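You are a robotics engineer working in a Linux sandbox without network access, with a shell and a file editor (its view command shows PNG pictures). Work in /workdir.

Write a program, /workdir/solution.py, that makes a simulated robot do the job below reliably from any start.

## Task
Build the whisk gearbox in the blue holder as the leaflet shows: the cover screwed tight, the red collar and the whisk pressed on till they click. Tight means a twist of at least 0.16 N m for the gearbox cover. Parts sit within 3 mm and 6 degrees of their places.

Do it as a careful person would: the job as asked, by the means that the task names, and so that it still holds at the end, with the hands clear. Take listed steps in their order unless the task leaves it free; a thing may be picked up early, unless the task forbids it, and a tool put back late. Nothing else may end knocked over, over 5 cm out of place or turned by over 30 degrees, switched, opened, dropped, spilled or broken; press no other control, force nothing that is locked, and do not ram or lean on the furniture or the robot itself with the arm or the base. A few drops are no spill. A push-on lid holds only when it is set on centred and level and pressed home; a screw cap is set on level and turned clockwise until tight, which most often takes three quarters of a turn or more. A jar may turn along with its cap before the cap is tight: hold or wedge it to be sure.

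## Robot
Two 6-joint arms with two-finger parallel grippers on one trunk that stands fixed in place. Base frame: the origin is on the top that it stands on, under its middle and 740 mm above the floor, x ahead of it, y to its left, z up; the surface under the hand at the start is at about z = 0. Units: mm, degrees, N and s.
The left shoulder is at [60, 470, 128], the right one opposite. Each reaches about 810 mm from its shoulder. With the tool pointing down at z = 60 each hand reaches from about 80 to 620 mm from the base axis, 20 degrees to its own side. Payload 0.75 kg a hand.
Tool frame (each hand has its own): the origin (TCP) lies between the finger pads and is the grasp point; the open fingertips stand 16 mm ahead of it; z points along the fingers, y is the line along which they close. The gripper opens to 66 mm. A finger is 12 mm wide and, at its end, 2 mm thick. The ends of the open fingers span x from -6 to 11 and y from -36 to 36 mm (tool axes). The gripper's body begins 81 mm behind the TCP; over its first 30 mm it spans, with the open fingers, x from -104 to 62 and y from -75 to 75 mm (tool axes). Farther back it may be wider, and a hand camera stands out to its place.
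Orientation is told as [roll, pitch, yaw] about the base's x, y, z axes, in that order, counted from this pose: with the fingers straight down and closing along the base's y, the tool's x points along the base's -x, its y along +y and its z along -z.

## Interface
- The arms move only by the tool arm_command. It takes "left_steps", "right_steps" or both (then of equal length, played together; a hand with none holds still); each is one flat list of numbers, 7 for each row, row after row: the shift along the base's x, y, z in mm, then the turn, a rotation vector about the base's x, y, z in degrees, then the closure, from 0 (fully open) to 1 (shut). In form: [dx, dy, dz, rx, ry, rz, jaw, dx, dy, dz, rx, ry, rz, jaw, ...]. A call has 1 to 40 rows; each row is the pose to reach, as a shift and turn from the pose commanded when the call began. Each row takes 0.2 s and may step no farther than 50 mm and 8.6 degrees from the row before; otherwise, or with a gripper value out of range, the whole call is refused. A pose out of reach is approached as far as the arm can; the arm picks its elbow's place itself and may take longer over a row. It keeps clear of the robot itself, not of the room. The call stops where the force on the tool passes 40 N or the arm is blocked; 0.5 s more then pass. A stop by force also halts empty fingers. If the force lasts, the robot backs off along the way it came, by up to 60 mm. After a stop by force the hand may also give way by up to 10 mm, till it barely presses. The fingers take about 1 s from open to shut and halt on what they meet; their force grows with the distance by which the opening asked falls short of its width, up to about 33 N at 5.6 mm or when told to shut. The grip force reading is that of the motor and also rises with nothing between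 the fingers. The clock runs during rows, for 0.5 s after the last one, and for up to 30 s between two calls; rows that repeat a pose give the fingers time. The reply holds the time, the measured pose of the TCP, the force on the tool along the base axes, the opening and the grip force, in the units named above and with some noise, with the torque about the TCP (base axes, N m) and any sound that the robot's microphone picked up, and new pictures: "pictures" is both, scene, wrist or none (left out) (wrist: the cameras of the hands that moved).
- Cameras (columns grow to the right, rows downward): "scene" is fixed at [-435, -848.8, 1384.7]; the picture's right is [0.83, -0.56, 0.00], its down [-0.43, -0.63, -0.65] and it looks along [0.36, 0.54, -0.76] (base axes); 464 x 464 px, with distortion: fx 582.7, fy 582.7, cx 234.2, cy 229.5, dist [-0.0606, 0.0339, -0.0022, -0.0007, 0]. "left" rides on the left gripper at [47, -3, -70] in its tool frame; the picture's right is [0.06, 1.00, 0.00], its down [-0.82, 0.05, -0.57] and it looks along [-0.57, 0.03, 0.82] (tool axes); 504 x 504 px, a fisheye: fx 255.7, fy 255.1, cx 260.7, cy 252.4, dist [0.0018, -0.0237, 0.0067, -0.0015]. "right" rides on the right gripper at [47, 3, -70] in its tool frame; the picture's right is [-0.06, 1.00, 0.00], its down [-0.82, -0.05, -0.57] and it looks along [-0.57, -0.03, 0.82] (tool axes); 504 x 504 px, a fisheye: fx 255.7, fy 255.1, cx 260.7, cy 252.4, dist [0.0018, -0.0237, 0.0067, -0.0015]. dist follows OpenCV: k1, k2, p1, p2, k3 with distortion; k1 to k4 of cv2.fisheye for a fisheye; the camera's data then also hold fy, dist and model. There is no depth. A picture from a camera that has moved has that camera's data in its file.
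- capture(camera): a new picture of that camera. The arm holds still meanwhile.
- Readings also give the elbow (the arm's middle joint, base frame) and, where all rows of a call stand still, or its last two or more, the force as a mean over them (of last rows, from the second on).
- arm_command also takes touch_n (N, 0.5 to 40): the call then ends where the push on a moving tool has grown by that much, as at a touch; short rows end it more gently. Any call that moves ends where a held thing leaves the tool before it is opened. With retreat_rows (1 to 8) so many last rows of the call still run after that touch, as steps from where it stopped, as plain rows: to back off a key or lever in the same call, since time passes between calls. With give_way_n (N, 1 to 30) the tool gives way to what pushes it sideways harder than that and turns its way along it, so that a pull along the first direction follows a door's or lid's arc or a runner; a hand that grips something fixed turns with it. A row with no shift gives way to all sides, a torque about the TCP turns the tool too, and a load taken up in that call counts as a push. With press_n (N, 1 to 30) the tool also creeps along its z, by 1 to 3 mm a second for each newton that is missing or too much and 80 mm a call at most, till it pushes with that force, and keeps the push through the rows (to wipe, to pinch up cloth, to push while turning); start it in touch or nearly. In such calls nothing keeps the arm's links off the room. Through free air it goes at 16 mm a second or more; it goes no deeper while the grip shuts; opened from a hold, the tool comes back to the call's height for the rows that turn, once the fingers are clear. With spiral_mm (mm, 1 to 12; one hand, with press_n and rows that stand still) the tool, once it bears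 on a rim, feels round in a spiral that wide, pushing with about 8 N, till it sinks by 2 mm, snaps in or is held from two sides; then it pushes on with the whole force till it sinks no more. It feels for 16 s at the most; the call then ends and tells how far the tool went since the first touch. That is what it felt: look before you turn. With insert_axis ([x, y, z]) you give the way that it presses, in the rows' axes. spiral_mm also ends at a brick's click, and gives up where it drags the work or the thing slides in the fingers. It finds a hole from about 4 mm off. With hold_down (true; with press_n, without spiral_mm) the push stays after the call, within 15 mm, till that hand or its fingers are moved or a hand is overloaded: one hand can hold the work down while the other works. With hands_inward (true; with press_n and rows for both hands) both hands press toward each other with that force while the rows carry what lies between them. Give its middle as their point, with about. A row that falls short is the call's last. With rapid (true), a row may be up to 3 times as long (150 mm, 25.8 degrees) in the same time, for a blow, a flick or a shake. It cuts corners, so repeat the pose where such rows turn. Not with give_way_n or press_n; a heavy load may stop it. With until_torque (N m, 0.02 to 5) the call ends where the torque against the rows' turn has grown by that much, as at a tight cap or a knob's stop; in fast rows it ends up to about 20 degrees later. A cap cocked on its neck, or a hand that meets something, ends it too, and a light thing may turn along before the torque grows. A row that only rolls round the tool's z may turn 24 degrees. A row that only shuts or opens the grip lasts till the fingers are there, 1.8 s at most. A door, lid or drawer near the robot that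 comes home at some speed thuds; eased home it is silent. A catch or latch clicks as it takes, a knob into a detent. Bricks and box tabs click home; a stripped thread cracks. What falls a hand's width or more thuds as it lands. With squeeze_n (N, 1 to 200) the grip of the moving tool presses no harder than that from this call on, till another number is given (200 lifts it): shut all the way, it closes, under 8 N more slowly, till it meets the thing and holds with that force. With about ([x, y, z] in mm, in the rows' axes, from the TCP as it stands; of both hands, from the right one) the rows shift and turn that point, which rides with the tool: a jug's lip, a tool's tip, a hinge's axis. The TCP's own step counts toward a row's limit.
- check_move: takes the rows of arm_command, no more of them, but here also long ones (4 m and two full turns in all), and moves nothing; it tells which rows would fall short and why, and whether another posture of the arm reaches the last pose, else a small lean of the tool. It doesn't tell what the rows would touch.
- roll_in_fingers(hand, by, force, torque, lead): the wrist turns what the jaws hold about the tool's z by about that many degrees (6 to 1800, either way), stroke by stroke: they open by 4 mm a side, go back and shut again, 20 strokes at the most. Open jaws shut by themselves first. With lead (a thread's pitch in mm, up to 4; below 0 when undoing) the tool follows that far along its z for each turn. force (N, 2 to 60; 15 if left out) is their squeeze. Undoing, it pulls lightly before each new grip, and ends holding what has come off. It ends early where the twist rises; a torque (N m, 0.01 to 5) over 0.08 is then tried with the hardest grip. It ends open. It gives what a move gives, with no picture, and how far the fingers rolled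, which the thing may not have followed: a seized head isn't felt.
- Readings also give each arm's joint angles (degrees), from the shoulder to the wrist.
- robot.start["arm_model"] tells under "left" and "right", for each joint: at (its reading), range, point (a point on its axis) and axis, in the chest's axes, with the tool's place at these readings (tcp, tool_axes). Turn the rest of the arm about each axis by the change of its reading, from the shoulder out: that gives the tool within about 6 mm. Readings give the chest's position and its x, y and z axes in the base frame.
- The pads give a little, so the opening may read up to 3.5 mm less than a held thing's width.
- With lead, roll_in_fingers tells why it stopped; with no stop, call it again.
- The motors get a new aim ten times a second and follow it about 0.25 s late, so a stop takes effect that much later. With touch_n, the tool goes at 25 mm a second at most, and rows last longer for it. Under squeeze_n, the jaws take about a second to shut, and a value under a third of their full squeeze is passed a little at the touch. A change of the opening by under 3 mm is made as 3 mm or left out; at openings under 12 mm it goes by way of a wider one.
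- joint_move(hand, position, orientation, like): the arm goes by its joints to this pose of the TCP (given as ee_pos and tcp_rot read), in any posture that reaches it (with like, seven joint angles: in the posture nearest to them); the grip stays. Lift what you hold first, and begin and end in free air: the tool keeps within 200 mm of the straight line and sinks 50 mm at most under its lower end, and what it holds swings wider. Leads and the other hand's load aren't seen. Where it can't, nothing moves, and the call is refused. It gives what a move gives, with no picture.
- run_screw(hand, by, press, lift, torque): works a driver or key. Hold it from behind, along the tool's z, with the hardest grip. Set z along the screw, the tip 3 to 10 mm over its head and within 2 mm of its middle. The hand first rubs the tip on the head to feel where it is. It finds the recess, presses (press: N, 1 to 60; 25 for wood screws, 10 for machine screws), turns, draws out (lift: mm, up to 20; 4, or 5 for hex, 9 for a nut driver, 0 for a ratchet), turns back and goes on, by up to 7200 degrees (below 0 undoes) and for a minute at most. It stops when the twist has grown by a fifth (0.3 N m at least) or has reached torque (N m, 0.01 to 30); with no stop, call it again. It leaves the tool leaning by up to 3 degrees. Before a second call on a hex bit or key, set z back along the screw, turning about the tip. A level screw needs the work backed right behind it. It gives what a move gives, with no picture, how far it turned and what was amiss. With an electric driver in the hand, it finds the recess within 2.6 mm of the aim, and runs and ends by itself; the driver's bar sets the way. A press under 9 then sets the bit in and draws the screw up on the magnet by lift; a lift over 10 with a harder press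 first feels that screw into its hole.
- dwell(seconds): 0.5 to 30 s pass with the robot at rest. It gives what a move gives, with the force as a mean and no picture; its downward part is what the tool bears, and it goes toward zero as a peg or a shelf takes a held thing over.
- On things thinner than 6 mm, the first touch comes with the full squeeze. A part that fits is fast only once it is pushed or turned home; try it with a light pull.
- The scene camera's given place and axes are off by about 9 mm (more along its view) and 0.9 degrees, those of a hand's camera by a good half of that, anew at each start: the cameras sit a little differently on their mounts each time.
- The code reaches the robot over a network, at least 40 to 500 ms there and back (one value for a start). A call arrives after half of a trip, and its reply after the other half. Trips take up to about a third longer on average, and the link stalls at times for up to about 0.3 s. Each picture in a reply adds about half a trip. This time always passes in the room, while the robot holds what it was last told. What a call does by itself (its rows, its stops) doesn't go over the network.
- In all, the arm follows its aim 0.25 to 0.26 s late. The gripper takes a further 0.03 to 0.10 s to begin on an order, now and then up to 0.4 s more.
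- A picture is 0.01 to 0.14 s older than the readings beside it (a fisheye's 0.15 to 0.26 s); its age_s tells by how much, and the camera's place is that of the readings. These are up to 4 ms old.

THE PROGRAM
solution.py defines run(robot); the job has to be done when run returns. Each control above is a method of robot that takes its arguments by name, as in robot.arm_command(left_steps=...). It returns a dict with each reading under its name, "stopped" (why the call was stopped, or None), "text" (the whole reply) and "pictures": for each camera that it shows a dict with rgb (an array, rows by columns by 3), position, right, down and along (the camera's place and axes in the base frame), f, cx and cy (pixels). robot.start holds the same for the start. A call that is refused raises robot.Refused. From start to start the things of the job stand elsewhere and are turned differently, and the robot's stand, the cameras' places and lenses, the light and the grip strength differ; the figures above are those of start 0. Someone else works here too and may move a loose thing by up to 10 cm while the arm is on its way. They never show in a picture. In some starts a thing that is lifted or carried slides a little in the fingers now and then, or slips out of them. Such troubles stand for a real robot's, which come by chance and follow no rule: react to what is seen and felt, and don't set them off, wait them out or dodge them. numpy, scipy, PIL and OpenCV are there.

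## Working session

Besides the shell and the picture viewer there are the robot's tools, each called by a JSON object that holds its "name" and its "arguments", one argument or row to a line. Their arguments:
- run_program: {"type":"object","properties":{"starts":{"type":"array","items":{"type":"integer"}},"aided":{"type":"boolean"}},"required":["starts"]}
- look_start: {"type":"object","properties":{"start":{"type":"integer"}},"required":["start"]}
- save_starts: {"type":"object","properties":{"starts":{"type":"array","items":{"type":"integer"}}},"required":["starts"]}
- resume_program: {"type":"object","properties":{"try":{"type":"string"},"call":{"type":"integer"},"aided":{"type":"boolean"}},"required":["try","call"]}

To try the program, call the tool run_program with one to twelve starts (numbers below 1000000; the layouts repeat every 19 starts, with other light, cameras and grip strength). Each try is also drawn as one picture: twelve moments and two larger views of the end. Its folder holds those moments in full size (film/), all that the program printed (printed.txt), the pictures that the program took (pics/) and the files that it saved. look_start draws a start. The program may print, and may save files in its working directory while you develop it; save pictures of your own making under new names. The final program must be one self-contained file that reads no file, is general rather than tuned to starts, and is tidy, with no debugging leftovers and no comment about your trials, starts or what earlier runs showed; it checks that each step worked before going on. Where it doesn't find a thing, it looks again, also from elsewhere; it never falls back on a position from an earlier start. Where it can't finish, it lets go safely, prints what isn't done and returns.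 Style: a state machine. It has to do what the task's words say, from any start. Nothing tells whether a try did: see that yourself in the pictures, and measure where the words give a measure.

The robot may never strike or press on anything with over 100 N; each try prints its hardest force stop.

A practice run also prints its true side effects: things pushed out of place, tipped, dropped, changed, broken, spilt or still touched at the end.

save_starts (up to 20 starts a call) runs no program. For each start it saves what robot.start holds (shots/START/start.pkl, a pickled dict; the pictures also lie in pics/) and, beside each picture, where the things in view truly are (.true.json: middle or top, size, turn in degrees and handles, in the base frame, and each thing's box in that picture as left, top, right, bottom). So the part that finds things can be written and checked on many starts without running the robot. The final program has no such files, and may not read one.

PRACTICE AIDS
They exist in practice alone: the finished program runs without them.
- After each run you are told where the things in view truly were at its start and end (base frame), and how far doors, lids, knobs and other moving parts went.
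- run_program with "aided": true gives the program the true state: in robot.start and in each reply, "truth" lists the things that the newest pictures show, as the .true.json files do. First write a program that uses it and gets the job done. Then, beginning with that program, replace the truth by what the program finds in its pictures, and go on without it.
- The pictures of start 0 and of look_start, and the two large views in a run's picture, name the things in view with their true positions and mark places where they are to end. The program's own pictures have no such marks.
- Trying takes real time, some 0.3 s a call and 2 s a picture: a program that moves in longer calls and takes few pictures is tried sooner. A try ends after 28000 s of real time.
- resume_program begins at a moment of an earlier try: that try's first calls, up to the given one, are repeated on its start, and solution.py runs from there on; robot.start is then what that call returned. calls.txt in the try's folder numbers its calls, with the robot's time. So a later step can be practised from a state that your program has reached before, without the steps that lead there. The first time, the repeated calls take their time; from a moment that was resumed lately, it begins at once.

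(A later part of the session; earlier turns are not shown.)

```bash
cd /workdir; cat src/50_parts.py src/55_kit.py
```

```text
# ---------------------------------------------------------------- parts

def silhouette(eye, centre, radius, low, high, colour, count=12):
    """The two sides of an upright cylinder, as seen from the eye."""
    spread = np.arccos(min(1.0, radius / length((eye - centre)[:2]))) / RAD
    feet = {side: centre + radius * towards(heading(eye - centre) + side * spread) for side in (1, -1)}
    return Edges.join(*(Edges.line(*(foot + np.outer([low, high][::side], Z)), colour, count, 1) for side, foot in feet.items()))


def pin_outlines(eye, pins):
    """The outlines of the deck's pins, as seen from the eye."""
    outlines = []
    for pin in pins:
        foot, cap = Edges.circle(1.9, 16, ANY, 12, pin), Edges.circle(1.7, 25, ANY, 12, pin)
        outlines += [foot[foot.wall_seen(eye) > 0], cap[cap.wall_seen(eye) < 0.1]]
        outlines += [silhouette(eye, pin, 1.9, 15.5, 25, ANY, 6)] if length((eye - pin)[:2]) > 15 else []
    return Edges.join(*outlines)


def by_pins(view, pose, span):
    """The deck's pose, turned by up to span degrees so that its x points to a pin."""
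    eye, angles = pose.inverse()(view.pose.p), np.arange(-span, span, 1.0)
    scores = [view.contrast(pin_outlines(eye, Holder.PINS @ turn(angle * Z).T).placed(pose), np.zeros((1, 3)))[0] for angle in angles]
    return spun(pose, angles[np.convolve(scores, np.hanning(9), 'same').argmax()])


class Shape:
    """A round part that stands with its foot at z = 0.

    drums: radius and top of its stacked cylinders; face: inner and outer radius, height and shade of its main face;
    rings: circles that show all round; rims: circles that show only where the wall below them is hidden;
    feet: the same, where the wall above them shows; rough: circles too ragged to measure by;
    walls: radius, bottom, top and colour of sides that show against the bench; pins: where pins stand on it;
    gauge: how much its size in one view is to be trusted for its distance, from 0 to 1.
    """

    def __init__(self, drums, face, rings=(), rims=(), feet=(), rough=(), walls=(), pins=(), blur=0.6, gauge=0.0):
        self.drums, self.face, self.walls, self.pins, self.blur, self.gauge = drums, face, walls, pins, blur, gauge
        self.rings, self.rims, self.feet, self.rough = ([Edges.circle(*circle) for circle in group]
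                                                        for group in (rings, rims, feet, rough))
        self.radius, self.height = max(radius for radius, _ in drums), drums[-1][1]

    def groups(self, pose, eye, rough):
        """The edges that show from the eye, feature by feature."""
        eye = pose.inverse()(eye)
        groups = self.rings + [rim[rim.wall_seen(eye) < 0.03] for rim in self.rims]
        groups += [foot[foot.wall_seen(eye) > 0.03] for foot in self.feet] + (self.rough if rough else [])
        groups += [pin_outlines(eye, self.pins)] if len(self.pins) else []
        for radius, low, high, colour in self.walls:
            groups += [silhouette(eye, np.zeros(3), radius, low, high, colour)] * bool(length(eye[:2]) > 2 * radius)
        for radius, top in self.drums:
            groups = [edges[(length(edges.points[:, :2]) < radius + 0.5)
                            | ~behind_cylinder(edges.points, eye, np.zeros(3), radius + 1, top)] for edges in groups]
        return [edges.placed(pose) for edges in groups if len(edges)]

    def hull(self, pose):
        feet = [0.0] + [top for _, top in self.drums]
        return pose(np.vstack([Edges.circle(radius + 1, z, ANY, 16).points
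                               for (radius, top), foot in zip(self.drums, feet) for z in (foot, top)]))

    def obstacles(self, pose):
        return [Obstacle(pose, pose.p[2] + top, radius=radius) for radius, top in self.drums]

    def resting(self, place, direction, heights):
        """The pose in which it rests at the place; heights gives what lies below."""
        return Pose(place, turn(direction * Z)).at_height(heights(place))

    def likeness(self, rgb):
        """How like the main face these colours are, from 0 to 1."""
        red, green, blue = np.moveaxis(np.log(rgb + 8), -1, 0)
        shade = np.array(self.face[3])
        spread = 0.13 + 0.3 * length(shade[:2])
        return np.exp(-0.5 * (((red - green - shade[0]) ** 2 + (blue - green - shade[1]) ** 2) / spread ** 2
                              + ((green - shade[2]) / 0.45) ** 2))

    def candidates(self, views, heights, obstacles):
        """Poses in which the part may stand, going by its main face alone."""
        inner, outer, height, _ = self.face
        above = Map(views, height + 3, 1.5 if outer < 20 else 2.5)
        radius = length(above.offsets(outer))
        score = above.mean(self.likeness(above.rgb), (radius >= inner) & (radius <= outer - 0.6))
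        score *= above.along(Edges.circle(outer, 0, ANY))
        poses = [self.resting(place, 0, heights) for place in above.peaks(score, 36, outer)]
        return [pose for pose in poses if obstacles.clearances(self.hull(pose + 4 * Z)).min() > -4.5][:12 if outer < 10 else 8]

    def colouring(self, view, pose):
        """How well the main face's colour shows at this pose, from 0 to 1."""
        inner, outer, height, _ = self.face
        pixels = view.project(pose(Edges.circle((inner + outer) / 2, height, ANY, 24).points))
        return np.sort(self.likeness(view.colours(pixels[None])[0]) * view.is_clear(pixels))[8:].mean()

    def presence(self, view, pose):
        """How well the part's edges and colour show at this pose, from 0 to 1."""
        shares = [view.contrast(edges, np.zeros((1, 3)))[0] for edges in self.groups(pose, view.pose.p, True)]
        return float(np.sqrt(self.colouring(view, pose)) * np.prod(np.maximum(shares, 0.02)) ** (1 / len(shares)))

    def boldest(self, view, pose):
        """How well the best of its long edges shows at this pose, from 0 to 1."""
        groups = [edges for edges in self.groups(pose, view.pose.p, True) if len(edges) > 15]
        return max((view.contrast(edges, np.zeros((1, 3)))[0] for edges in groups), default=0.0)

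    def refit(self, view, pose, heights, span):
        """The pose within about span of this one in which the part rests in the view."""
        return self.locate(view, pose, (span, span, 0.1))[0]

    def sized(self, view, pose):
        """The pose at the distance that the part's size tells, and the share of its edges that fit there."""
        for _ in range(3):
            pose, fit = self.locate(view, pose, (1, 1, 3), pose)
        return pose, fit

    def gauged(self, view, pose):
        """The pose moved towards the distance that the part's size tells; a large difference is trusted more."""
        shift = self.sized(view, pose)[0].p - pose.p if self.gauge else np.zeros(3)
        distance = min(length(shift), 12)
        return pose + unit(shift) * (self.gauge * distance + 0.5 * max(0, distance - 3))

    def locate(self, view, pose, spans, frame=None):
        """Finds the part near the pose; gives its pose and the share of its edges that fit.

        spans: how far it may be shifted along the frame's axes and, if there are six, turned about them.
        It is searched for along the first two, and then measured along all.
        """
        frame = frame or Pose(pose.p)
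        grids = np.meshgrid(*(0.5 * np.arange(-int(2 * span), int(2 * span) + 1) for span in spans[:2]))
        offsets = np.stack([grid.ravel() for grid in grids], 1) @ frame.R.T[:2]
        scores = sum(view.contrast(edges, offsets) for edges in self.groups(pose, view.pose.p, True))
        offset = offsets[(scores - 1e-4 * length(offsets)).argmax()]
        pose, frame, view = pose + offset, frame + offset, view.blurred(self.blur)
        local, stiffness, change = frame.inverse() @ pose, np.diag(np.minimum(spans, 3.0) ** -2), np.zeros(6)
        for reach in (4, 3, 2, 2):
            edges = view.visible(Edges.join(*self.groups(pose, view.pose.p, False)))
            if len(edges) < 10:
                return pose, 0.0
            distance, slope, found = view.match(edges, reach, 4)
            slope = np.c_[slope @ frame.R, np.cross(edges.points - frame.p, slope) @ frame.R * RAD][:, :len(spans)]
            weight = edge_weights(distance, found, reach)
            change[:len(spans)] += np.linalg.solve(stiffness + slope.T @ (slope * weight[:, None]),
                                                   slope.T @ (weight * distance) - stiffness @ change[:len(spans)])
            pose = frame @ Pose(change[:3], turn(change[3:])) @ local
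        return pose, float((found & (np.abs(distance) < 0.8)).mean())


class Rod(Shape):
    """A slim round part that may lie on its side; its z runs from its tip.

    PROFILE: places along it and its radii there; BALANCE: the place where its weight acts;
    SIDES: radius, start, end, colour and number of points of the stretches whose sides show;
    STEPS: radius, place, colour and number of points of their ends; SLACK: how far a rough fit may be off along it.
    """

    PROFILE = BALANCE = SIDES = STEPS = SLACK = None

    def radii(self, along):
        return np.interp(along, *self.PROFILE)

    def hull(self, pose):
        return pose(np.vstack([Edges.circle(radius + 1, z, ANY, 8).points for z, radius in self.PROFILE.T]))

    def obstacles(self, pose):
        along = np.arange(0, self.height - 3, 6.0)
        return [Obstacle(Pose(point), point[2] + radius, radius=radius + 1)
                for point, radius in zip(pose(np.outer(along, Z)), self.radii(along + 3))]

    def resting(self, place, direction, heights):
        """The pose in which it lies with its balance point over the place."""
        along = np.arange(0.5, self.height, 1.0)
        under = heights(place * (1 - Z) + np.outer(along - self.BALANCE, towards(direction))) + np.minimum(self.radii(along), 20.7)
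        rises = np.arange(-14, 14.1, 0.25)
        balance = (under - np.outer(np.sin(rises * RAD), along - self.BALANCE)).max(1)
        axes = turn(direction * Z) @ turn((90 - rises[balance.argmin()]) * Y)
        return Pose([place[0], place[1], balance.min()], axes) + -self.BALANCE * axes[:, 2]

    def groups(self, pose, eye, rough):
        eye = pose.inverse()(eye)
        groups = [silhouette(eye, np.zeros(3), *side) for side in self.SIDES]
        for radius, z, colour, count in self.STEPS:
            angles = heading(eye) + np.linspace(-55, 55, count)
            groups.append(Edges(radius * towards(angles) + z * Z, towards(angles + 90), colour))
        return [edges.placed(pose) for edges in groups]

    def climb(self, views, pose, heights, step):
        """The lying pose near this one in which it shows best."""
        def rate(guess):
            return sum(self.presence(view, self.resting(guess, guess[2], heights)) for view in views)

        best, swing = np.r_[pose(self.BALANCE * Z)[:2], heading(pose.R[:, 2])], 140 / self.height * Z
        score = rate(best)
        while step > 0.4:
            along, across = towards([best[2], best[2] + 90])
            ways = np.array([2 * along, across, swing - 0.8 * across, swing + 0.5 * across])
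            guesses = best + step * np.vstack([ways, -ways])
            scores = [rate(guess) for guess in guesses]
            if max(scores) > score + 1e-3:
                best, score = guesses[np.argmax(scores)], max(scores)
            else:
                step /= 2
        return self.resting(best, best[2], heights)

    def refit(self, view, pose, heights, span):
        if is_upright(pose):
            return self.locate(view, pose, (min(span, 6), min(span, 6), 0.5))[0]
        pose = self.climb([view], pose, heights, span / 4)
        frame = Pose(pose(0.3 * self.height * Z), pose.R @ turn(-90 * Y))
        return self.locate(view, pose, (self.SLACK, 2, 1, 0.01, 1, 2), frame)[0]


class FallenPinion(Rod):
    """The pinion on its side or on its head: a brass head on a steel shaft."""

    PROFILE, BALANCE, SLACK = np.array([[0, 9, 9, 18], [2.3, 2.3, 6.3, 6.3]]), 12.0, 2
    BRASS = (RED - BLUE) / 2
    SIDES, STEPS = ((2.2, 0, 8.5, ANY, 6), (6.2, 9, 18, BRASS, 6)), ((1.5, 0, ANY, 3),)
    UNDERSIDE = [Edges.circle(6.15, 9, -BRASS - BRIGHT / 2), Edges.circle(2.3, 0, ANY, 24)]

    def __init__(self):
        super().__init__([(2.5, 9), (6.3, 18)], (3, 5.7, 13.5, None), blur=1.8)

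    def likeness(self, rgb):
        return ramp(np.log((rgb[..., :2].min(-1) + 8) / (rgb[..., 2] + 8)), 0.05, 0.35)

    def facing(self, pose, eye):
        """1 if the eye sees it nearly along its axis from the head's end, -1 if from the tip's end, and 0 if from the side."""
        cosine = unit(eye - pose(self.BALANCE * Z)) @ pose.R[:, 2]
        return int(np.sign(cosine)) if abs(cosine) > np.cos(40 * RAD) else 0

    def groups(self, pose, eye, rough):
        end, local = self.facing(pose, eye), pose.inverse()(eye)
        if end < 0:
            return [ring.placed(pose) for ring in self.UNDERSIDE]
        groups = [] if end else super().groups(pose, eye, rough)
        for z, outward in ((9, -1), (18, 1)):
            side = np.sign(local[2] - z)
            rim = Edges.circle(6.0, z, side * self.BRASS, 48 if end else 20)
            groups.append(rim[(rim.wall_seen(local) > 0) == (side != outward)].placed(pose))
        return [edges for edges in groups if len(edges)]

    def refit(self, view, pose, heights, span):
        """Seen along its axis, its size helps to tell its distance; seen along the bench, it keeps its distance."""
        if self.facing(pose, view.pose.p):
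            pose = self.locate(view, pose, (span, span, 0.1), pose)[0]
            sized, fit = self.sized(view, pose)
            return pose + (fit > 0.6) * (sized.p - pose.p) / 2
        if pose.R[2, 2] < -0.9:
            across = Pose(pose.p, turn(heading(pose.p - view.pose.p) * Z) @ turn(90 * Y))
            return self.locate(view, pose, (min(span, 5), span, 0.1), across)[0]
        return super().refit(view, pose, heights, span)

    def lying(self, view, head, heights):
        """The pose in which its side shows best, with its head near the line of sight through this point."""
        place, around = view.onto(head, heights(head) + 6), np.vstack([Edges.circle(r, 0, ANY, 4 * r).points for r in range(1, 13)])
        for _ in range(4):
            brass = self.likeness(view.colours(view.project(place + around)[None])[0])
            place = place + brass @ around / (brass.sum() + 1)
        guesses = [self.resting(place - 1.5 * towards(direction), direction, heights) for direction in range(0, 360, 15)]
        fits = (self.locate(view, guess, (1.5, 1.5, 0.1))[0] for guess in guesses)
        best = max((fit for fit in fits if not self.facing(fit, view.pose.p)), key=functools.partial(self.presence, view))
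        return self.refit(view, best, heights, 4)

    def upturned(self, view, head, heights):
        """The pose in which it stands on its head, with that near the line of sight through this point."""
        return self.refit(view, Pose(view.onto(head, heights(head) + 9) + 9 * Z, turn(180 * X)), heights, 2)

    def colouring(self, view, pose):
        if self.facing(pose, view.pose.p):
            return super().colouring(view, pose)
        head, shaft = (view.colours(view.project(pose(np.outer(np.arange(*span), Z)))[None]) for span in ((11, 17), (1, 5)))
        return self.likeness(head).mean() * (1 - np.maximum(greenness(shaft), self.likeness(shaft)).mean())


class Whisk(Rod):
    """The whisk, from the tip of the shank to the top of the balloon."""

    PROFILE = np.array([[0, 11, 11, 16, 16, 55, 55, 75, 95, 105, 114, 123, 131, 137, 139],
                        [2.4, 2.4, 5.0, 5.0, 6.85, 6.85, 4, 9.5, 17.5, 20.5, 21.5, 19.5, 14.5, 7, 1]])
    BALANCE, SLACK = 65.0, 18
    SIDES = ((2.4, 1, 11, ANY, 8), (5.0, 11, 16, ANY, 4), (6.85, 17, 48, ANY, 14))
    STEPS = ((1.9, 0, ANY, 5), (5.0, 11, ANY, 9), (6.4, 16, ANY, 11), (4.2, 55, ANY, 7))

    def __init__(self):
        super().__init__([(6.85, 55), (21.5, 139)], None)
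        self.wires = self.meridians(np.arange(60, 136, 4.0), 36)
        self.star = self.meridians(np.array([131, 133, 135, 136.5, 137.5, 138.3]), 6)

    def meridians(self, along, apart):
        """Lines so many degrees apart that run along the balloon like its wires."""
        lines = np.array([self.radii(along)[:, None] * towards(angle) + along[:, None] * Z for angle in range(0, 360, apart)])
        return Edges(lines.reshape(-1, 3), unit(np.gradient(lines, axis=1)).reshape(-1, 3), ANY)

    def candidates(self, views, heights, obstacles):
        """Poses in which it may lie, going by the run of its wires."""
        above, directions = Map(views, 20, 2.0), np.arange(0, 360, 8)
        above.seen *= [obstacles.distances(row * (1 - Z)).min(0) > 4 for row in above.points]
        wires = self.wires[self.wires.points[:, 0] > -1]
        scores = np.array([above.along(wires.placed(self.resting(np.zeros(3), direction, lambda points: 0)))
                           for direction in directions])
        poses = []
        for place in above.peaks(scores.max(0), 4, 25):
            direction = directions[scores[:, (above.points == place).all(-1)].argmax()]
            poses += [self.resting(place, direction, heights), self.resting(place + 80 * towards(direction), direction + 180, heights)]
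        return poses

    def presence(self, view, pose):
        """How well the wires and the handle show at this pose, from 0 to 1."""
        wires, handle = (view.alignment(edges, np.zeros((1, 3)))[0]
                         for edges in (self.wires.placed(pose), Edges.join(*self.groups(pose, view.pose.p, True)[:3])))
        axis = view.project(pose(np.outer(np.arange(2, 55, 3), Z)))
        return 0.6 * wires + 0.4 * handle - 0.3 * greenness(view.colours(axis[None])).mean()

    def crown(self, view, pose):
        """How far the crossing of its wires lies beside where it would if it stood so; None if it does not show."""
        offsets = np.array([[x, y, 0] for x in np.arange(-12, 12.1, 0.75) for y in np.arange(-12, 12.1, 0.75)])
        scores = view.alignment(self.star.placed(pose), offsets)
        return offsets[scores.argmax()] if scores.max() > 0.27 else None
LEANS = {lean: (lean / (10 if lean > 0 else 13)) ** 2 for lean in (0, 12, -12, 24, -24, 38, -38)}


class Part:
    """What is known beforehand of one kind of part.

    shape: how it looks standing loose; fallen: how it looks on its side, if it can fall;
    seated: the features to measure it by in the build, if others go onto it;
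    width, grip: where the fingertips take it, as its width there and the height above its foot;
    meet, seat, release: the height of its foot where it first meets the build, where it is home and where it is let go;
    leans: the angles between its axis and the fingers at which it can be held, each with its cost;
    depth: how far the fingertips pass the grip; shallow: grip and depth at leans from 90 degrees on, if they differ;
    righting: the lean at which it is best taken when it lies.
    """

    def __init__(self, name, shape, width, grip, meet, seat, release=None, leans=LEANS, depth=0,
                 shallow=None, righting=None, fallen=None, seated=None):
        self.name, self.shape, self.fallen, self.width, self.grip = name, shape, fallen, width, grip
        self.shallow, self.righting = shallow, righting
        self.meet, self.seat, self.release, self.leans, self.depth = meet, seat, release or seat, leans, depth
        self.seated = Shape(shape.drums, shape.face, **seated) if seated else shape

    def held(self, lean):
        """Its pose in the tool frame when it is held at this lean."""
        axes = tool_axes(0, -lean).T
        grip, depth = self.shallow if self.shallow and lean >= 90 else (self.grip, self.depth)
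        return Pose(FINGERTIP - depth * Z - max(grip, 2.5 + 5 * np.sin(abs(lean) * RAD)) * axes[:, 2], axes)


PINION = Part('brass pinion', Shape(
    [(2.5, 9), (6.3, 18)], (0, 5.7, 18, (0.2, -0.55, 5.1)),
    rings=[(6.03, 18, RED + BRIGHT)], blur=1.8, gauge=0.4), 12, 13, 36, 27, release=32,
    leans={**LEANS, -45: 30, -52: 32, -68: 40, -90: 40, -112: 45, -130: 50, 128: 50, 135: 50, 142: 50},
    righting=-52, fallen=FallenPinion())
WHITE_PLANET = Part('white planet gear', Shape(
    [(7.6, 9)], (2.8, 6.8, 9, (0, 0.03, 5.5)),
    rings=[(2.05, 9, -BRIGHT, 24)], rough=[(6.9, 9, BRIGHT + RED)]), 13, 2.5, 46, 36)
BELL = Part('yellow bell gear', Shape(
    [(22.5, 12), (6.3, 26)], (9, 22.5, 12, (0.1, -0.6, 5.35)),
    rims=[(22.5, 12, -BLUE, 72)]), 45, 5.5, 46, 36)
DECK = Part('pin deck', Shape(
    [(25.6, 16)], (9, 25.6, 16, (0, 0.04, 5.2)),
    rings=[(6.8, 16, -BRIGHT, 36)], rims=[(25.6, 16, ANY, 72)]), 51, 7, 52, 36,
    seated=dict(rims=[(25.6, 16, ANY, 72)], pins=Holder.PINS))
BLACK_PLANET = Part('black planet gear', Shape(
    [(7.6, 9)], (2.8, 6.8, 9, (-0.08, 0.15, 4.25)),
    rims=[(6.9, 9, -BRIGHT)], feet=[(6.9, 0, -BRIGHT)], blur=1.8), 13, 2.5, 62, 52)
SPINDLE = Part('spindle gear', Shape(
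    [(22.5, 12), (4.9, 40)], (9, 22.5, 12, (0, 0.04, 5.45)),
    rings=[(3.0, 40, -BRIGHT, 24)], rims=[(22.5, 12, ANY, 72)], walls=[(4.9, 14, 38, -BRIGHT)]), 45, 4.5, 62, 53,
    seated=dict(rings=[(21.95, 12, BRIGHT, 90)], feet=[(4.9, 12, -BRIGHT, 36)]))
BUSH = Part('brass bush', Shape(
    [(7.7, 9)], (5.2, 7.7, 9, (0.08, -0.38, 5.15)),
    rings=[(7.7, 9, -BLUE), (5.2, 9, BLUE, 32)]), 15, 2.5, 93, 65)
BEARING = Part('spindle bearing', Shape(
    [(11.7, 8)], (5.5, 11.2, 8, (-0.02, 0.05, 4.7)),
    rings=[(10.2, 8, -BRIGHT), (7.2, 8, BRIGHT, 36), (5.3, 8, -BRIGHT, 32)]), 23, 2.5, 93, 74)
COVER = Part('gearbox cover', Shape(
    [(28.5, 42), (23, 51), (15, 59), (10.5, 68)], (0, 28.5, 42, (0.02, 0.03, 4.1)),
    rings=[(5.2, 68, -3 * BRIGHT, 36)], rims=[(28.5, 42, -BRIGHT, 72)]), 57, 33, 52, 32)
COLLAR = Part('nose collar', Shape(
    [(15, 10.5)], (6.5, 14.6, 10.5, (0.95, 0.08, 4.5)),
    rings=[(5.8, 10.5, -RED, 36)], rims=[(14.8, 10.2, RED)], walls=[(15.1, 0, 8.5, RED)]), 29, 3, 94, 87,
    seated=dict(rims=[(15, 10.2, RED)], walls=[(15.2, 0.5, 8.5, RED)]))
WHISK = Part('wire whisk', Whisk(), 13.5, 28, 93, 87, depth=4.5, shallow=(43, 2.8), righting=62,
             leans={46: 2.0, 54: 0.3, 62: 0.0, 70: 0.8, 78: 6.0, 86: 15.0, 92: 40.0, 103: 40.0, 114: 42.0, 125: 45.0})

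# The leaflet's steps: each part, and its place in the holder's frame.
AXIS = np.zeros(3)
STEPS = [(PINION, AXIS), *((WHITE_PLANET, pin) for pin in Holder.PINS), (BELL, AXIS), (DECK, AXIS),
         *((BLACK_PLANET, pin) for pin in Holder.PINS), (SPINDLE, AXIS), (BUSH, AXIS), (BEARING, AXIS),
         (COVER, AXIS), (COLLAR, AXIS), (WHISK, AXIS)]
CARRIERS = {BLACK_PLANET: DECK, BUSH: SPINDLE, BEARING: SPINDLE, WHISK: COLLAR}
RELEASE_MARGINS = {PINION: 4.5, BELL: 15, DECK: 15, SPINDLE: 15, BUSH: 13, BEARING: 13, COLLAR: 13}
SLACKS = {COVER: 10, COLLAR: 4.5, WHISK: 4.5}
HOMES = {COVER: 26, COLLAR: 86, WHISK: 81}
PRESS_OPENINGS = {COLLAR: 17, WHISK: 12}
PRESS_LEANS = {**LEANS, 50: 25.0, -50: 20.0}
PARTS = list(dict.fromkeys(part for part, _ in STEPS))
```

```bash
cd /workdir; cat src/30_calibration.py; cat /tmp/t8.py; cat dev/dry.py; cat dev/replay.py
```

```text
# ---------------------------------------------------------------- fixtures and calibration

class Fixture:
    """A thing that stays in its place and whose edges show where a camera is.

    looks: how it looks from above, as boxes (kind of colour, half x, half y), each painted over the last.
    """

    def __init__(self, belief, half, top, colour, looks):
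        self.belief, self.half, self.top, self.looks = belief, np.array(half), top, looks
        self.rim = Edges.rectangle(*half, top, colour, 20, 7)
        self.slot = belief.allot([100.0, 100.0, 100.0])
        self.known = False

    @property
    def pose(self):
        x, y, yaw = self.belief.mean[self.slot]
        return Pose([x, y, 0], turn(yaw * Z))

    def put(self, pose):
        self.belief.reset(self.slot, [*pose.p[:2], heading(pose.R[:, 0])], [40.0, 40.0, 10.0])
        self.known = True

    def lines(self):
        """Closed lines along its long edges."""
        levels = [(0, 0), (0, self.top)] + [(7, self.top), (7, self.floor)] * (self.floor < self.top)
        return [self.pose(Edges.rectangle(*(self.half - inset), z, ANY, 12, 0).points) for inset, z in levels]

    def covers(self, points, margin=0.0):
        return self.known & (np.abs(self.pose.inverse()(points)[..., :2]) < self.half + margin).all(-1)


class Box(Fixture):
    """A tray, or the block for the whisk; floor is the height at which things lie on it."""

    def __init__(self, belief, half, top, floor, colour, looks):
        super().__init__(belief, half, top, colour, looks)
        self.floor, self.colour = floor, colour

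    def coarse(self, view):
        """The view in which to seek the edges from afar: only what stands out from the bench shows."""
        return view.showing(-60 * greenness(view.smooth)[..., None] * self.colour / (self.colour @ self.colour))

    def edges(self, eye):
        rim = self.rim.placed(self.pose)
        return rim[(rim.wall_seen(eye) < 0) & (length(rim.points - eye) < 460)]

    def obstacles(self):
        if self.floor == self.top:
            return [Obstacle(self.pose, self.top, self.half)]
        return [Obstacle(self.pose + self.pose.R[:, axis] * side * (self.half[axis] - 3), self.top,
                         np.where(np.arange(2) == axis, 4, self.half)) for axis in (0, 1) for side in (1, -1)]


class Holder(Fixture):
    """The blue block on its plate, with the gear base; built holds the radius and top of what stands on that."""

    PLATE, PLATE_TOP = np.array([37.5, 61.45]), 6.0
    DRUM_RADIUS, DRUM_TOP = 25.65, 36.0
    PINS = 12.6 * towards([0, 120, 240])
    SCREWS = np.array([[x, y, 6.0] for x in (-27, 27) for y in (-54, 54)])

    def __init__(self, belief):
        looks = [('bare', 66, 52), (None, 50, 70), ('blue', 33, 41), (None, 32, 32), ('dark', 15, 15)]
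        super().__init__(belief, (38.1, 45.95), 20.0, BLUE, looks)
        self.floor = self.top
        plate = Edges.rectangle(*self.PLATE, self.PLATE_TOP, RED + BRIGHT, 16, 3)
        self.plate = plate[np.abs(plate.points[:, 1]) > self.half[1] + 3]
        drum = Edges.circle(self.DRUM_RADIUS, self.DRUM_TOP, -BLUE - BRIGHT)
        self.drum = drum[np.abs(wrap(heading(drum.points), 120)) > 22]
        self.built = []

    def obstacles(self):
        return [Obstacle(self.pose, self.top, self.half), Obstacle(self.pose, self.PLATE_TOP, self.PLATE),
                Obstacle(self.pose, 27, radius=30), Obstacle(self.pose, self.DRUM_TOP, radius=self.DRUM_RADIUS),
                *(Obstacle(Pose(self.pose(pin)), 46, radius=2) for pin in self.PINS)]

    def coarse(self, view):
        """The view in which to seek the edges from afar: light and shade are taken out."""
        return view.showing(100 * tint(view.smooth))

    def edges(self, eye):
        eye = self.pose.inverse()(eye)
        plate = self.plate[self.plate.wall_seen(eye) < 0.15]
        past_block = plate.points + (eye - plate.points) * (self.top - self.PLATE_TOP) / (eye[2] - self.PLATE_TOP)
        plate = plate[np.abs(past_block[:, 1]) > self.half[1] + 2]
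        edges = Edges.join(self.rim[self.rim.wall_seen(eye) < 0.01], plate)
        edges = edges[~behind_cylinder(edges.points, eye, np.zeros(3), 30.5, 27.0)]
        edges = edges[~behind_cylinder(edges.points, eye, np.zeros(3), self.DRUM_RADIUS + 1.5, self.DRUM_TOP + 3)]
        edges = Edges.join(edges, self.drum[self.drum.wall_seen(eye) < -0.15])
        for radius, top in self.built:
            edges = edges[~behind_cylinder(edges.points, eye, np.zeros(3), radius + 1.5, top)]
        return edges.placed(self.pose)


class Belief:
    """A Gaussian estimate of the arms' errors, the cameras' mounts and the fixtures' places."""

    def __init__(self):
        self.mean, self.spread = np.zeros(0), np.zeros((0, 0))

    def allot(self, deviations):
        slot = slice(len(self.mean), len(self.mean) + len(deviations))
        self.mean = np.pad(self.mean, (0, len(deviations)))
        self.spread = np.pad(self.spread, (0, len(deviations)))
        self.reset(slot, 0.0, deviations)
        return slot

    def reset(self, slot, mean, deviations):
        self.fade(slot, 0.0, deviations)
        self.mean[slot] = mean

    def saved(self):
        return self.mean.copy(), self.spread.copy()

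    def restore(self, saved):
        self.mean, self.spread = saved[0].copy(), saved[1].copy()

    def loosen(self, slot, deviations):
        self.spread[slot, slot] += np.diag(np.square(deviations))

    def fade(self, slot, kept, deviations):
        """Lets these values drift back towards zero, keeping a share of what was known."""
        self.mean[slot] *= kept
        self.spread[slot, :] *= kept
        self.spread[:, slot] *= kept
        self.spread[slot, slot] += np.diag(np.square(deviations)) * (1 - kept ** 2)

    def update(self, measure, reaches):
        """Takes in one picture; measure(reach) gives slopes, distances and weights at the present mean."""
        start, knowledge = self.mean.copy(), np.linalg.inv(self.spread)
        for reach in reaches:
            slope, distance, weight = measure(reach)
            total = knowledge + slope.T @ (slope * weight[:, None])
            self.mean += np.linalg.solve(total, slope.T @ (weight * distance) - knowledge @ (self.mean - start))
        self.spread = np.linalg.inv(total)


class Eye:
    """An arm's hand camera, and what its pictures have told about that arm's errors."""

    WANDER = np.array([0.08, 0.2, 0.2, 0.25, 0.25, 0.2])

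    def __init__(self, belief, chain, picture, tool):
        self.belief, self.chain = belief, chain
        self.offset = belief.allot([2.5] * 6)
        self.wander = belief.allot(self.WANDER)
        self.mount = belief.allot([4.0] * 3 + [0.5] * 3)
        axes = np.array([picture['right'], picture['down'], picture['along']]).T
        self.told_mount = tool.inverse() @ Pose(picture['position'], turn(turn_vector(axes)))
        self.gains = first_balance(picture['rgb'])
        self.last_joints = np.zeros(6)

    def memory(self, joints):
        """The share of the error seen in the last picture that still holds at these joint angles."""
        return np.exp(-length(joints - self.last_joints) / 60)

    def bias(self, joints):
        """True joint angles less read ones."""
        return self.belief.mean[self.offset] + self.memory(joints) * self.belief.mean[self.wander]

    def in_tool(self):
        return self.told_mount.moved(self.belief.mean[self.mount])

    def fit_fingers(self, picture, opening):
        """Finds the camera's place on the hand from the outline of the empty fingers."""
        view, outline = View(picture, self.in_tool(), self.gains), []
        for side in (1, -1):
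            corners = ((FINGER_OUTLINE + opening / 2 * Y) * [1, side, 1])
            for start, end, count in zip(corners, corners[1:], (14, 5, 20)):
                ends = (start, end)[::side]
                outline.append(Edges.line(*ends, -BRIGHT, count, 0.1 * length(end - start)))
        outline = Edges.join(*outline)
        light = view.showing(cv2.GaussianBlur(70 * ramp(view.rgb.max(-1, keepdims=True), 80, 120).repeat(3, -1), (0, 0), 3))
        shift = np.zeros(3)
        for step, count in ((2.0, 13), (0.7, 4)):
            shifts = shift + step * np.mgrid[-count:count + 1, -count:count + 1, -count:count + 1].reshape(3, -1).T
            shift = shifts[light.contrast(outline, -shifts).argmax()]
        self.belief.mean[self.mount][:3] = shift

        def measure(reach):
            view.pose = self.in_tool()
            distance, slope, found = view.match(outline, reach, 15)
            slopes = np.zeros((len(outline), len(self.belief.mean)))
            slopes[:, self.mount] = -np.hstack([slope, np.cross(outline.points - view.pose.p, slope) * RAD])
            return slopes, distance, edge_weights(distance, found, reach)

        self.belief.update(measure, (6, 4, 3, 2, 2))

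    def place(self, view):
        """Gives the view the pose that is now believed."""
        view.tool = self.chain.forward(view.joints + self.bias(view.joints))
        view.pose = view.tool @ self.in_tool()

    def view(self, picture, joints, opening):
        view = View(picture, self.in_tool(), self.gains)
        finger = np.vstack([FINGER_OUTLINE, FINGER_ROOT]) + opening / 2 * Y
        finger = np.linspace(finger, np.roll(finger, 1, 0), 5).reshape(-1, 3)
        for side in (1, -1):
            view.cover(finger * [1, side, 1])
        view.eye, view.joints, view.matched = self, joints, {}
        self.place(view)
        return view

    def learn(self, view, fixtures, hints, load):
        """Fits the fixtures in a view, leaving out those that do not fit.

        hints: roughly the pixels of some fixtures' rims; load: points in the tool frame that hide them.
        """
        self.belief.fade(self.wander, 0.95 * self.memory(view.joints), self.WANDER)
        self.last_joints = view.joints
        fixtures, before, free = list(fixtures), self.belief.saved(), view.clear.copy()
        if load is not None:
            view.cover(view.tool(load))
        coarse = {fixture: fixture.coarse(view) for fixture in fixtures}

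        def measure(reach):
            tool, points, axes = self.chain.links(view.joints + self.bias(view.joints))
            view.pose = tool @ self.in_tool()
            by_joint = np.vstack([np.cross(axes, view.pose.p - points).T * RAD, axes.T])
            rows, view.matched = [(np.zeros((0, len(self.belief.mean))), np.zeros(0), np.zeros(0))], {}
            for fixture in fixtures:
                edges = view.visible(fixture.edges(view.pose.p))
                if reach > 15 and fixture in hints:
                    edges = fixture.rim.placed(fixture.pose)
                    pixels, across, slope = view.crossing(edges)
                    distance, found = dot(hints[fixture] - pixels, across), np.ones(len(edges), bool)
                elif reach <= 15 and len(edges) >= 12:
                    coarse[fixture].pose = view.pose
                    distance, slope, found = (coarse[fixture] if reach > 3 else view).match(edges, reach)
                else:
                    continue
                by_camera = -np.hstack([slope, np.cross(edges.points - view.pose.p, slope) * RAD])
                slopes = np.zeros((len(edges), len(self.belief.mean)))
                slopes[:, self.offset] = slopes[:, self.wander] = by_camera @ by_joint
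                slopes[:, self.mount] = by_camera @ np.kron(np.eye(2), tool.R)
                slopes[:, fixture.slot] = np.c_[slope[:, :2], np.cross(edges.points - fixture.pose.p, slope)[:, 2] * RAD]
                rows.append((slopes, distance, edge_weights(distance, found, reach)))
                view.matched[fixture] = (found & (np.abs(distance) < 1)).mean(), len(edges)
            return tuple(np.concatenate(column) for column in zip(*rows))

        while True:
            self.belief.update(measure, (40, 30, 20, 15, 10, 6, 4, 3, 2, 2)[0 if hints else 4:])
            worst = min(view.matched, key=view.matched.get, default=None)
            if worst is None or view.matched[worst][0] > 0.6:
                break
            fixtures.remove(worst)
            self.belief.restore(before)
        view.clear = free
        self.place(view)
import sys; sys.path.insert(0,'/workdir/dev')
from replay import *
from PIL import Image
import glob,re
ims=[]
_m=Build.measure_hold
def spy(self,view,anew=False):
    before=self.held; _m(self,view,anew); sh=self.thing.shape; a=self.arm
    new,old=a.tool@self.held,a.tool@before
    print(self.robot.n,anew,before.p,self.held.p,'presence',round(sh.presence(view,old),2),round(sh.presence(view,new),2),[round(float(view.contrast(e,np.zeros((1,3)))[0]),2) for e in sh.groups(new,view.pose.p,True)])
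    ims.append(zoom(view,new.p,36,5,np.vstack([e.points for e in sh.groups(new,view.pose.p,True)]),False))
Build.measure_hold=spy
for run,n0,n1 in (('039_start116',53,62),('039_start118',180,190),('039_start119',161,167),('039_start113',55,61)):
    b,state=restore(run,n0)
    try:
        while b.robot.n<n1: state=state()
    except (Done,Trouble) as e: print('x',e)
while len(ims)%4: ims.append(ims[0]*0)
Image.fromarray(np.vstack([np.hstack(ims[i:i+4]) for i in range(0,len(ims),4)])).save('/workdir/v/a.png')
"dry.py LAYOUT... : plans the whole job on true positions with a perfect arm and no vision"
import sys; sys.path.insert(0,'/workdir/dev')
from replay import *
import re
import time,types,traceback
np.set_printoptions(precision=0)
def truth(n):
    T = {}
    for f in sorted(glob.glob(f'/workdir/shots/{n % 19}/pics/*.true.json')):
        for t in json.load(open(f))['things']:
            if all(length(np.array(t['centre']) - u['centre']) > 5 for u in T.get(t['name'], [])): T.setdefault(t['name'], []).append(t)
    return T
class R:
    class Refused(Exception): pass
    def check_move(s,**k): return {'text':''}
def follow(self,poses,*a,**k):
    q=self.true_joints
    for p in poses:
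        q=self.chain.solve(p,q)
        if q is None: raise Trouble('unreachable')
        self.least=min(getattr(self,'least',99),q[4])
    self.joints=q; self.reply['stopped']='torque' if 'until_torque' in k and B.turned>1000 else None
    if self.reply['stopped']: self.joints=self.chain.solve(B.stroke[0],B.arm.chain.reach(B.stroke[0]))
    if k.get('push',0)>11: self.bench.clicked=True
    if self.asked_opening>0: self.opening=self.asked_opening
    self.aims=self.joints
def stand(self,*a,**k): self.opening=self.asked_opening or (B.part.width if B.wanted and not (B.bench.built and not B.bench.built[-1].done) else 57)
Arm.follow=follow; Arm.stand=stand
Arm.look=lambda self,**k: types.SimpleNamespace(pose=self.tool@self.eye.in_tool(),without=lambda *a:None,tool=self.tool)
Whisk.crown=lambda *a: None
Bench.confirm=lambda *a: True; Bench.shift_of=lambda *a: 0; Bench.showing=lambda *a: 1
def measure_hold(self,view,anew=False):
    axis = unit(self.held.R[:, 2] * [1, 0, 1]); axes=np.array([np.cross(Y, axis), Y, axis]).T
    if self.part is not DECK: self.held=Pose(self.held.p,axes)
Build.measure_hold=measure_hold
_best=Build.go_to_best
def best(self,options):
    o=_best(self,options); self.cost=o.cost; self.op=o.opening; return o
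Build.go_to_best=best
def setup(run):
    global B
    old,V=pickle.load(open(f'/tmp/sv/{run}.pkl','rb')); old.robot=Bench().robot; old.survey([p for p,_ in STEPS],V)
    r=R(); r.start=pickle.load(open(f'/workdir/runs/{run}/log.pkl','rb'))[2]; B=b=Build(r); be=b.bench
    for f,g in zip([be.holder]+be.boxes,[old.holder]+old.boxes):
        if g.known: f.put(g.pose)
    be.leaflet,be.loose=old.leaflet,old.loose
    return b,None
def dry(n,prep=None,only=None):
    b,T=setup(n); t0=time.time(); out=[]; be=b.bench; be.surveyed=True
    if prep: prep(b)
    state=b.approach
    while state:
        name=state.__name__
        if name=='search': out.append(f'SEARCH {b.wanted[0].name}'); break
        try: state=state()
        except Trouble as t: out.append(f'[{name}: {t}]'); state=b.recover(t) if b.troubles<2 else None; continue
        lean=np.degrees(np.arccos(min(1,-b.arm.tool.R[2,2])))
        if name=='approach' and hasattr(b,'cost'): out.append(f' {b.part.name[:2]}{b.part.name.split()[1][:2]}:{b.arm.side[0]}{b.cost:.0f}'+(f'/{lean:.0f}°' if lean>5 else '')+(f'/m{b.op-b.part.width:.0f}' if b.op-b.part.width<18 else ''))
        if name in('put_down','reach_cover','reach_top') or (name=='carry' and b.part is WHISK): out.append(f' {name}:{b.arm.side[0]}{b.cost:.0f}/{lean:.0f}°')
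        if only and len(be.built)>=only: break
    print(n,''.join(out),'| j4',[round(getattr(a,'least',99)) for a in b.arms],f'{time.time()-t0:.0f}s',flush=True)
if __name__=='__main__':
    for n in sys.argv[1:]:
        try: dry(n)
        except Exception: print(n,traceback.format_exc())
from load import *
import load, io, contextlib
G=load.__dict__
class Done(BaseException): pass
class Fake:
    class Refused(Exception): pass
    def __init__(s,L,i=0,stop=None): s.L=L; s.start=L[0][2]; s.n=i; s.stop=stop or len(L)-1; s.truth={}; s.last=L[i][2]
    def __getattr__(s,name):
        if name.startswith('__'): raise AttributeError(name)
        def call(**k):
            s.n+=1
            if s.n>s.stop: raise Done()
            n,_,o=s.L[s.n]
            if n!=name: print('diverged at',s.n,n,name); raise Done()
            if 'refused' in o: raise s.Refused(o['refused'])
            if o.get('truth'): s.truth=o['truth']
            if 'left_ee_pos' in o: s.last=o
            return o
        return call
os.makedirs('/tmp/rp',exist_ok=True); _c=os.getcwd(); os.chdir('/tmp/rp')
for _f in ('hook','trace'): exec(compile(open(f'/workdir/dev/{_f}.py').read(),_f,'exec'),G)
os.chdir(_c); G['note']=print; np.set_printoptions(precision=2 if "t_whisk" in sys.argv[0] else 1)
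VIEWS={}
_look=Arm.look
def _spy(self,*a,**k):
    v=_look(self,*a,**k); VIEWS[self.robot.n]=v; return v
Arm.look=_spy
def restore(run,n,stop=None):
    "the Build at call n of the run, on a fake robot; and its next state"
    R=Fake(readlog(run),n,stop); name,b=G['load_state'](f'/workdir/runs/{run}/state_{n}.pkl',R); b.__dict__={**dict(shift=np.zeros(3),standing=False,first_hold=b.held),**b.__dict__}; b.bench.fixtures=[b.bench.holder]+b.bench.boxes; return b,getattr(b,name)
def play(run,n,stop=None,states=99,quiet=False):
    b,state=restore(run,n,stop)
    try:
        for _ in range(states):
            name=state.__name__; state=state()
            if not quiet: G['tell'](b,b.robot,name)
            if not state: break
    except Done: pass
    except Trouble as t: print('trouble',t)
    return b
def zoom(v,p,half=60,sc=4,pts=(),flip=True):
    im=draw(v,pts,sc=sc,r=14); c=np.clip(v.project(np.asarray(p,float)).astype(int),half,504-half)
    im=im[(c[1]-half)*sc:(c[1]+half)*sc,(c[0]-half)*sc:(c[0]+half)*sc]; return np.ascontiguousarray(im[::-1,::-1] if flip else im)
```

```bash
cd /workdir; cp -r src /tmp/src_039; cat dev/ed.py; cat dev/trace.py dev/y1.py dev/hook.py; python /tmp/t8.py 2>&1 | grep -v '^ *$' | tail -40
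```

```text
def sub(p,*pairs):
    p='/workdir/'+p; s=open(p).read()
    for a,b in pairs:
        assert s.count(a)==1,(p,s.count(a),a); s=s.replace(a,b)
    open(p,'w').write(s)
import time, types
def _key(o): return '%.2f_%.1f_%.1f' % (o['clock'], o['left_ee_pos'][0], o['right_ee_pos'][0])
class _P(pickle.Pickler):
    def persistent_id(s, o):
        if isinstance(o, Logged): return ('robot',)
        if isinstance(o, Part): return ('part', PARTS.index(o))
        if isinstance(o, type) and globals().get(o.__name__) is o: return ('class', o.__name__)
        if isinstance(o, types.MethodType) and isinstance(o.__self__, Build): return ('method', o.__name__)
class _U(pickle.Unpickler):
    def persistent_load(s, k):
        return s.robot if k[0] == 'robot' else PARTS[k[1]] if k[0] == 'part' else globals()[k[1]] if k[0] == 'class' else k[1]
def load_state(path, robot):
    u = _U(open(path, 'rb')); u.robot = robot; return u.load()
def said(a): return ' | '.join(l for l in a.reply['text'].split('\n') if not l.startswith(('stops so', 'left_', 'right_', 'chest', 'right joints allow', 'left joints', 'right joints', 'clock', 'truth')))[:300]
def truth_of(robot, name, near):
    c = [t for t in robot.truth if t['name'] == name]
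    if not c: return None
    return min(c, key=lambda t: length(np.array(t['centre'][:2]) - near[:2]))
SEEN = []
def tell(b, robot, name):
    a = b.arm; s = f'{robot.n:4d} t{robot.last["clock"]:6.1f} {name:10s}'; seen = ' '.join(SEEN); SEEN.clear()
    if name in ('next_step', 'complete'): return
    if b.thing is None or name in ('search', 'survey', 'finish'):
        return note(s, [(t.part.name[:7], t.pose.p.round().astype(int).tolist()) for t in b.bench.loose] if name in ('search', 'survey') else '')
    part = b.bench.built[-1].part if name in ('screw', 'press', 'reach_top', 'reach_cover') else b.part
    s += f' {part.name[:12]:12s} {a.side[0]} op{a.opening:5.1f} F{a.reading("force")}'
    if name in ('approach', 'close_in', 'grasp', 'put_down', 'carry', 'reach_top', 'reach_cover'): s += f' lean{np.degrees(np.arccos(-a.tool.R[2, 2])):.0f}'
    if name in ('approach', 'close_in', 'put_down'): s += f' at{b.thing.pose.p}' + ('' if is_upright(b.thing.pose) else f' lying{heading(b.thing.pose.R[:, 2]):.0f}')
    if name == 'grasp': s += f' held{b.held.p}' + ('' if b.direct else ' INDIRECT')
    if name in ('carry', 'aim', 'land', 'push_in', 'lift_again'):
        s += f' miss{b.miss()} held{b.held.p} tilt{np.degrees(np.arccos(min(1, (a.tool @ b.held).R[2, 2]))):.1f}'
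    if name == 'screw': s += f' turned{b.turned}'
    t = truth_of(robot, part.name, a.tool.p) if robot.truth else None
    if t: s += f' TRUE{[int(c) for c in t["centre"]]} z{int(t["foot_top_z"][0])} tilt{t["tilt"]} yaw{int(t["yaw"])}'
    note(s, seen, said(a) if name in ('land', 'press', 'screw', 'push_in') else '')
def _spy_on(cls, name, show):
    plain = getattr(cls, name)
    def spied(self, *a, **k):
        o = plain(self, *a, **k); SEEN.append(show(o, self, *a)); return o
    setattr(cls, name, spied)
_spy_on(Bench, 'confirm', lambda o, s, t, v, *a: f'presence{t.shape.presence(v, t.pose):.2f}{"" if o else " NO"}')
_spy_on(Bench, 'sight_built', lambda o, s, t, v: f'{t.part.name[:4]}{s.holder.pose.R.T @ (o[0].p - t.pose.p)}fit{o[1]:.2f}')
_spy_on(Whisk, 'crown', lambda o, *a: f'crown{o}')
_spy_on(Bench, 'showing', lambda o, *a: f'showing{o:.2f}')
def run(robot):
    T0 = time.time()
    robot = Logged(robot); os.makedirs('/tmp/states', exist_ok=True)
    if robot.start['clock'] > 0:
        off = lambda f: np.abs((np.array(os.path.basename(f)[:-4].split('_'), float) - np.array(_key(robot.start).split('_'), float)) * [10, 1, 1]).sum()
        path = min(glob.glob('/tmp/states/*.pkl'), key=off); assert off(path) < 1.5, 'no state saved here'
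        name, b = load_state(path, robot); state = getattr(b, name)
    else:
        b = Build(robot); state = b.survey
    b = globals().get('on_start', lambda b: b)(b)
    while state:
        if b.troubles > MOST_TROUBLES: state = b.finish
        name = state.__name__
        for path in (f'/tmp/states/{_key(robot.last)}.pkl', f'state_{robot.n}.pkl'):
            if robot.n and not os.path.exists(path):
                with open(path, 'wb') as f: _P(f).dump((name, b))
        t0 = time.process_time()
        try:
            state = state(); tell(b, robot, name)
        except (Trouble, robot.Refused) as trouble:
            note(robot.n, 'TROUBLE in', name, trouble, *SEEN); SEEN.clear()
            try: state = b.recover(trouble)
            except Exception: note(traceback.format_exc()); return
        except Exception: note(traceback.format_exc()); return
        if time.process_time() - t0 > 8: note('     cpu', round(time.process_time() - t0))
        if (robot.n > 800 or time.time() - T0 > 4200) and state and state.__name__ != 'finish': note('WATCHDOG'); state = b.finish
        if globals().get('stop_at', lambda b, s: False)(b, state): return note('stopped as planned', robot.n)
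_follow = Arm.follow
def _traced_follow(self, poses, *a, **k):
    _follow(self, poses, *a, **k); self.last_error = poses[-1].gap(self.tool)
    with open('moves.txt', 'a') as f: print(self.robot.n, self.side[0], len(poses), 'goal', poses[-1].p, 'err', self.last_error, 'F', self.reading('force'), 'op', self.opening, 'q', self.joints, {k: v for k, v in k.items() if k in ('push', 'contact')} or '', said(self)[:80], file=f)
Arm.follow = _traced_follow
def on_start(b):
    return b

# ================= development hooks
import sys, os, pickle, glob, json, traceback
np.set_printoptions(precision=1, suppress=True, linewidth=200)
OUT = open('out.txt', 'w', buffering=1)
def note(*a): print(*a, file=OUT)
class Logged:
    def __init__(s, robot):
        s.r = robot; s.start = robot.start; s.Refused = robot.Refused; s.n = 0; s.f = open('log.pkl', 'wb'); s.truth = {}; s.last = robot.start
        s.dump(('start', {}, robot.start))
    def dump(s, x): pickle.dump(x, s.f); s.f.flush()
    def __getattr__(s, name):
        fn = getattr(s.r, name)
        def call(**k):
            try: o = fn(**k)
            except s.Refused as e:
                s.n += 1; s.dump((name, k, {'refused': str(e)})); note('REFUSED', name, e); raise
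            s.n += 1; s.dump((name, k, o))
            if 'clock' in o and 'left_ee_pos' in o: s.last = o
            if o.get('truth'): s.truth = o['truth']
            return o
        return call
def start_number(): return int(os.path.basename(os.getcwd()).split('start')[1].split('_')[0])
def layout_truth():
    T = {}
    for f in sorted(glob.glob(f'/workdir/shots/{start_number() % 19}/pics/*.true.json')):
        for t in json.load(open(f))['things']:
            if all(length(np.array(t['centre']) - u['centre']) > 5 for u in T.get(t['name'], [])): T.setdefault(t['name'], []).append(t)
    return T
56 True [ 5.5 -0.1 19.8] [ 5.2  0.  19.9] presence 0.73 0.73 [1.0, 0.77]
58 False [ 5.2  0.  19.9] [ 7.2 -0.  19.4] presence 0.1 0.5 [1.0, 0.5]
59 False [ 7.2 -0.  19.4] [ 7.3 -0.  19.4] presence 0.48 0.47 [1.0, 0.47]
183 True [ 6.1 -1.8 20. ] [10.7  0.1 17.9] presence 0.02 0.13 [0.47, 0.38]
185 False [10.7  0.1 17.9] [10.7  0.  17.9] presence 0.05 0.05 [0.33, 0.05]
186 False [10.7  0.  17.9] [10.6  0.  18. ] presence 0.03 0.03 [0.34, -0.16]
163 True [ 2.3  0.2 18.3] [ 2.2  0.  18.2] presence 0.28 0.28 [0.82, 0.95]
165 False [ 2.2  0.  18.2] [ 2.1 -0.  18.3] presence 0.43 0.42 [0.74, 0.89]
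166 False [ 2.1 -0.  18.3] [ 2.2 -0.  18.3] presence 0.38 0.39 [0.81, 0.8]
57 True [ 6.4  0.3 19.9] [ 6.1  0.  20.1] presence 0.6 0.6 [1.0, 0.79]
59 False [ 6.1  0.  20.1] [ 5.9  0.1 20.2] presence 0.21 0.21 [1.0, 0.08]
60 False [ 5.9  0.1 20.2] [ 5.9  0.1 20.2] presence 0.23 0.23 [1.0, 0.1]
```

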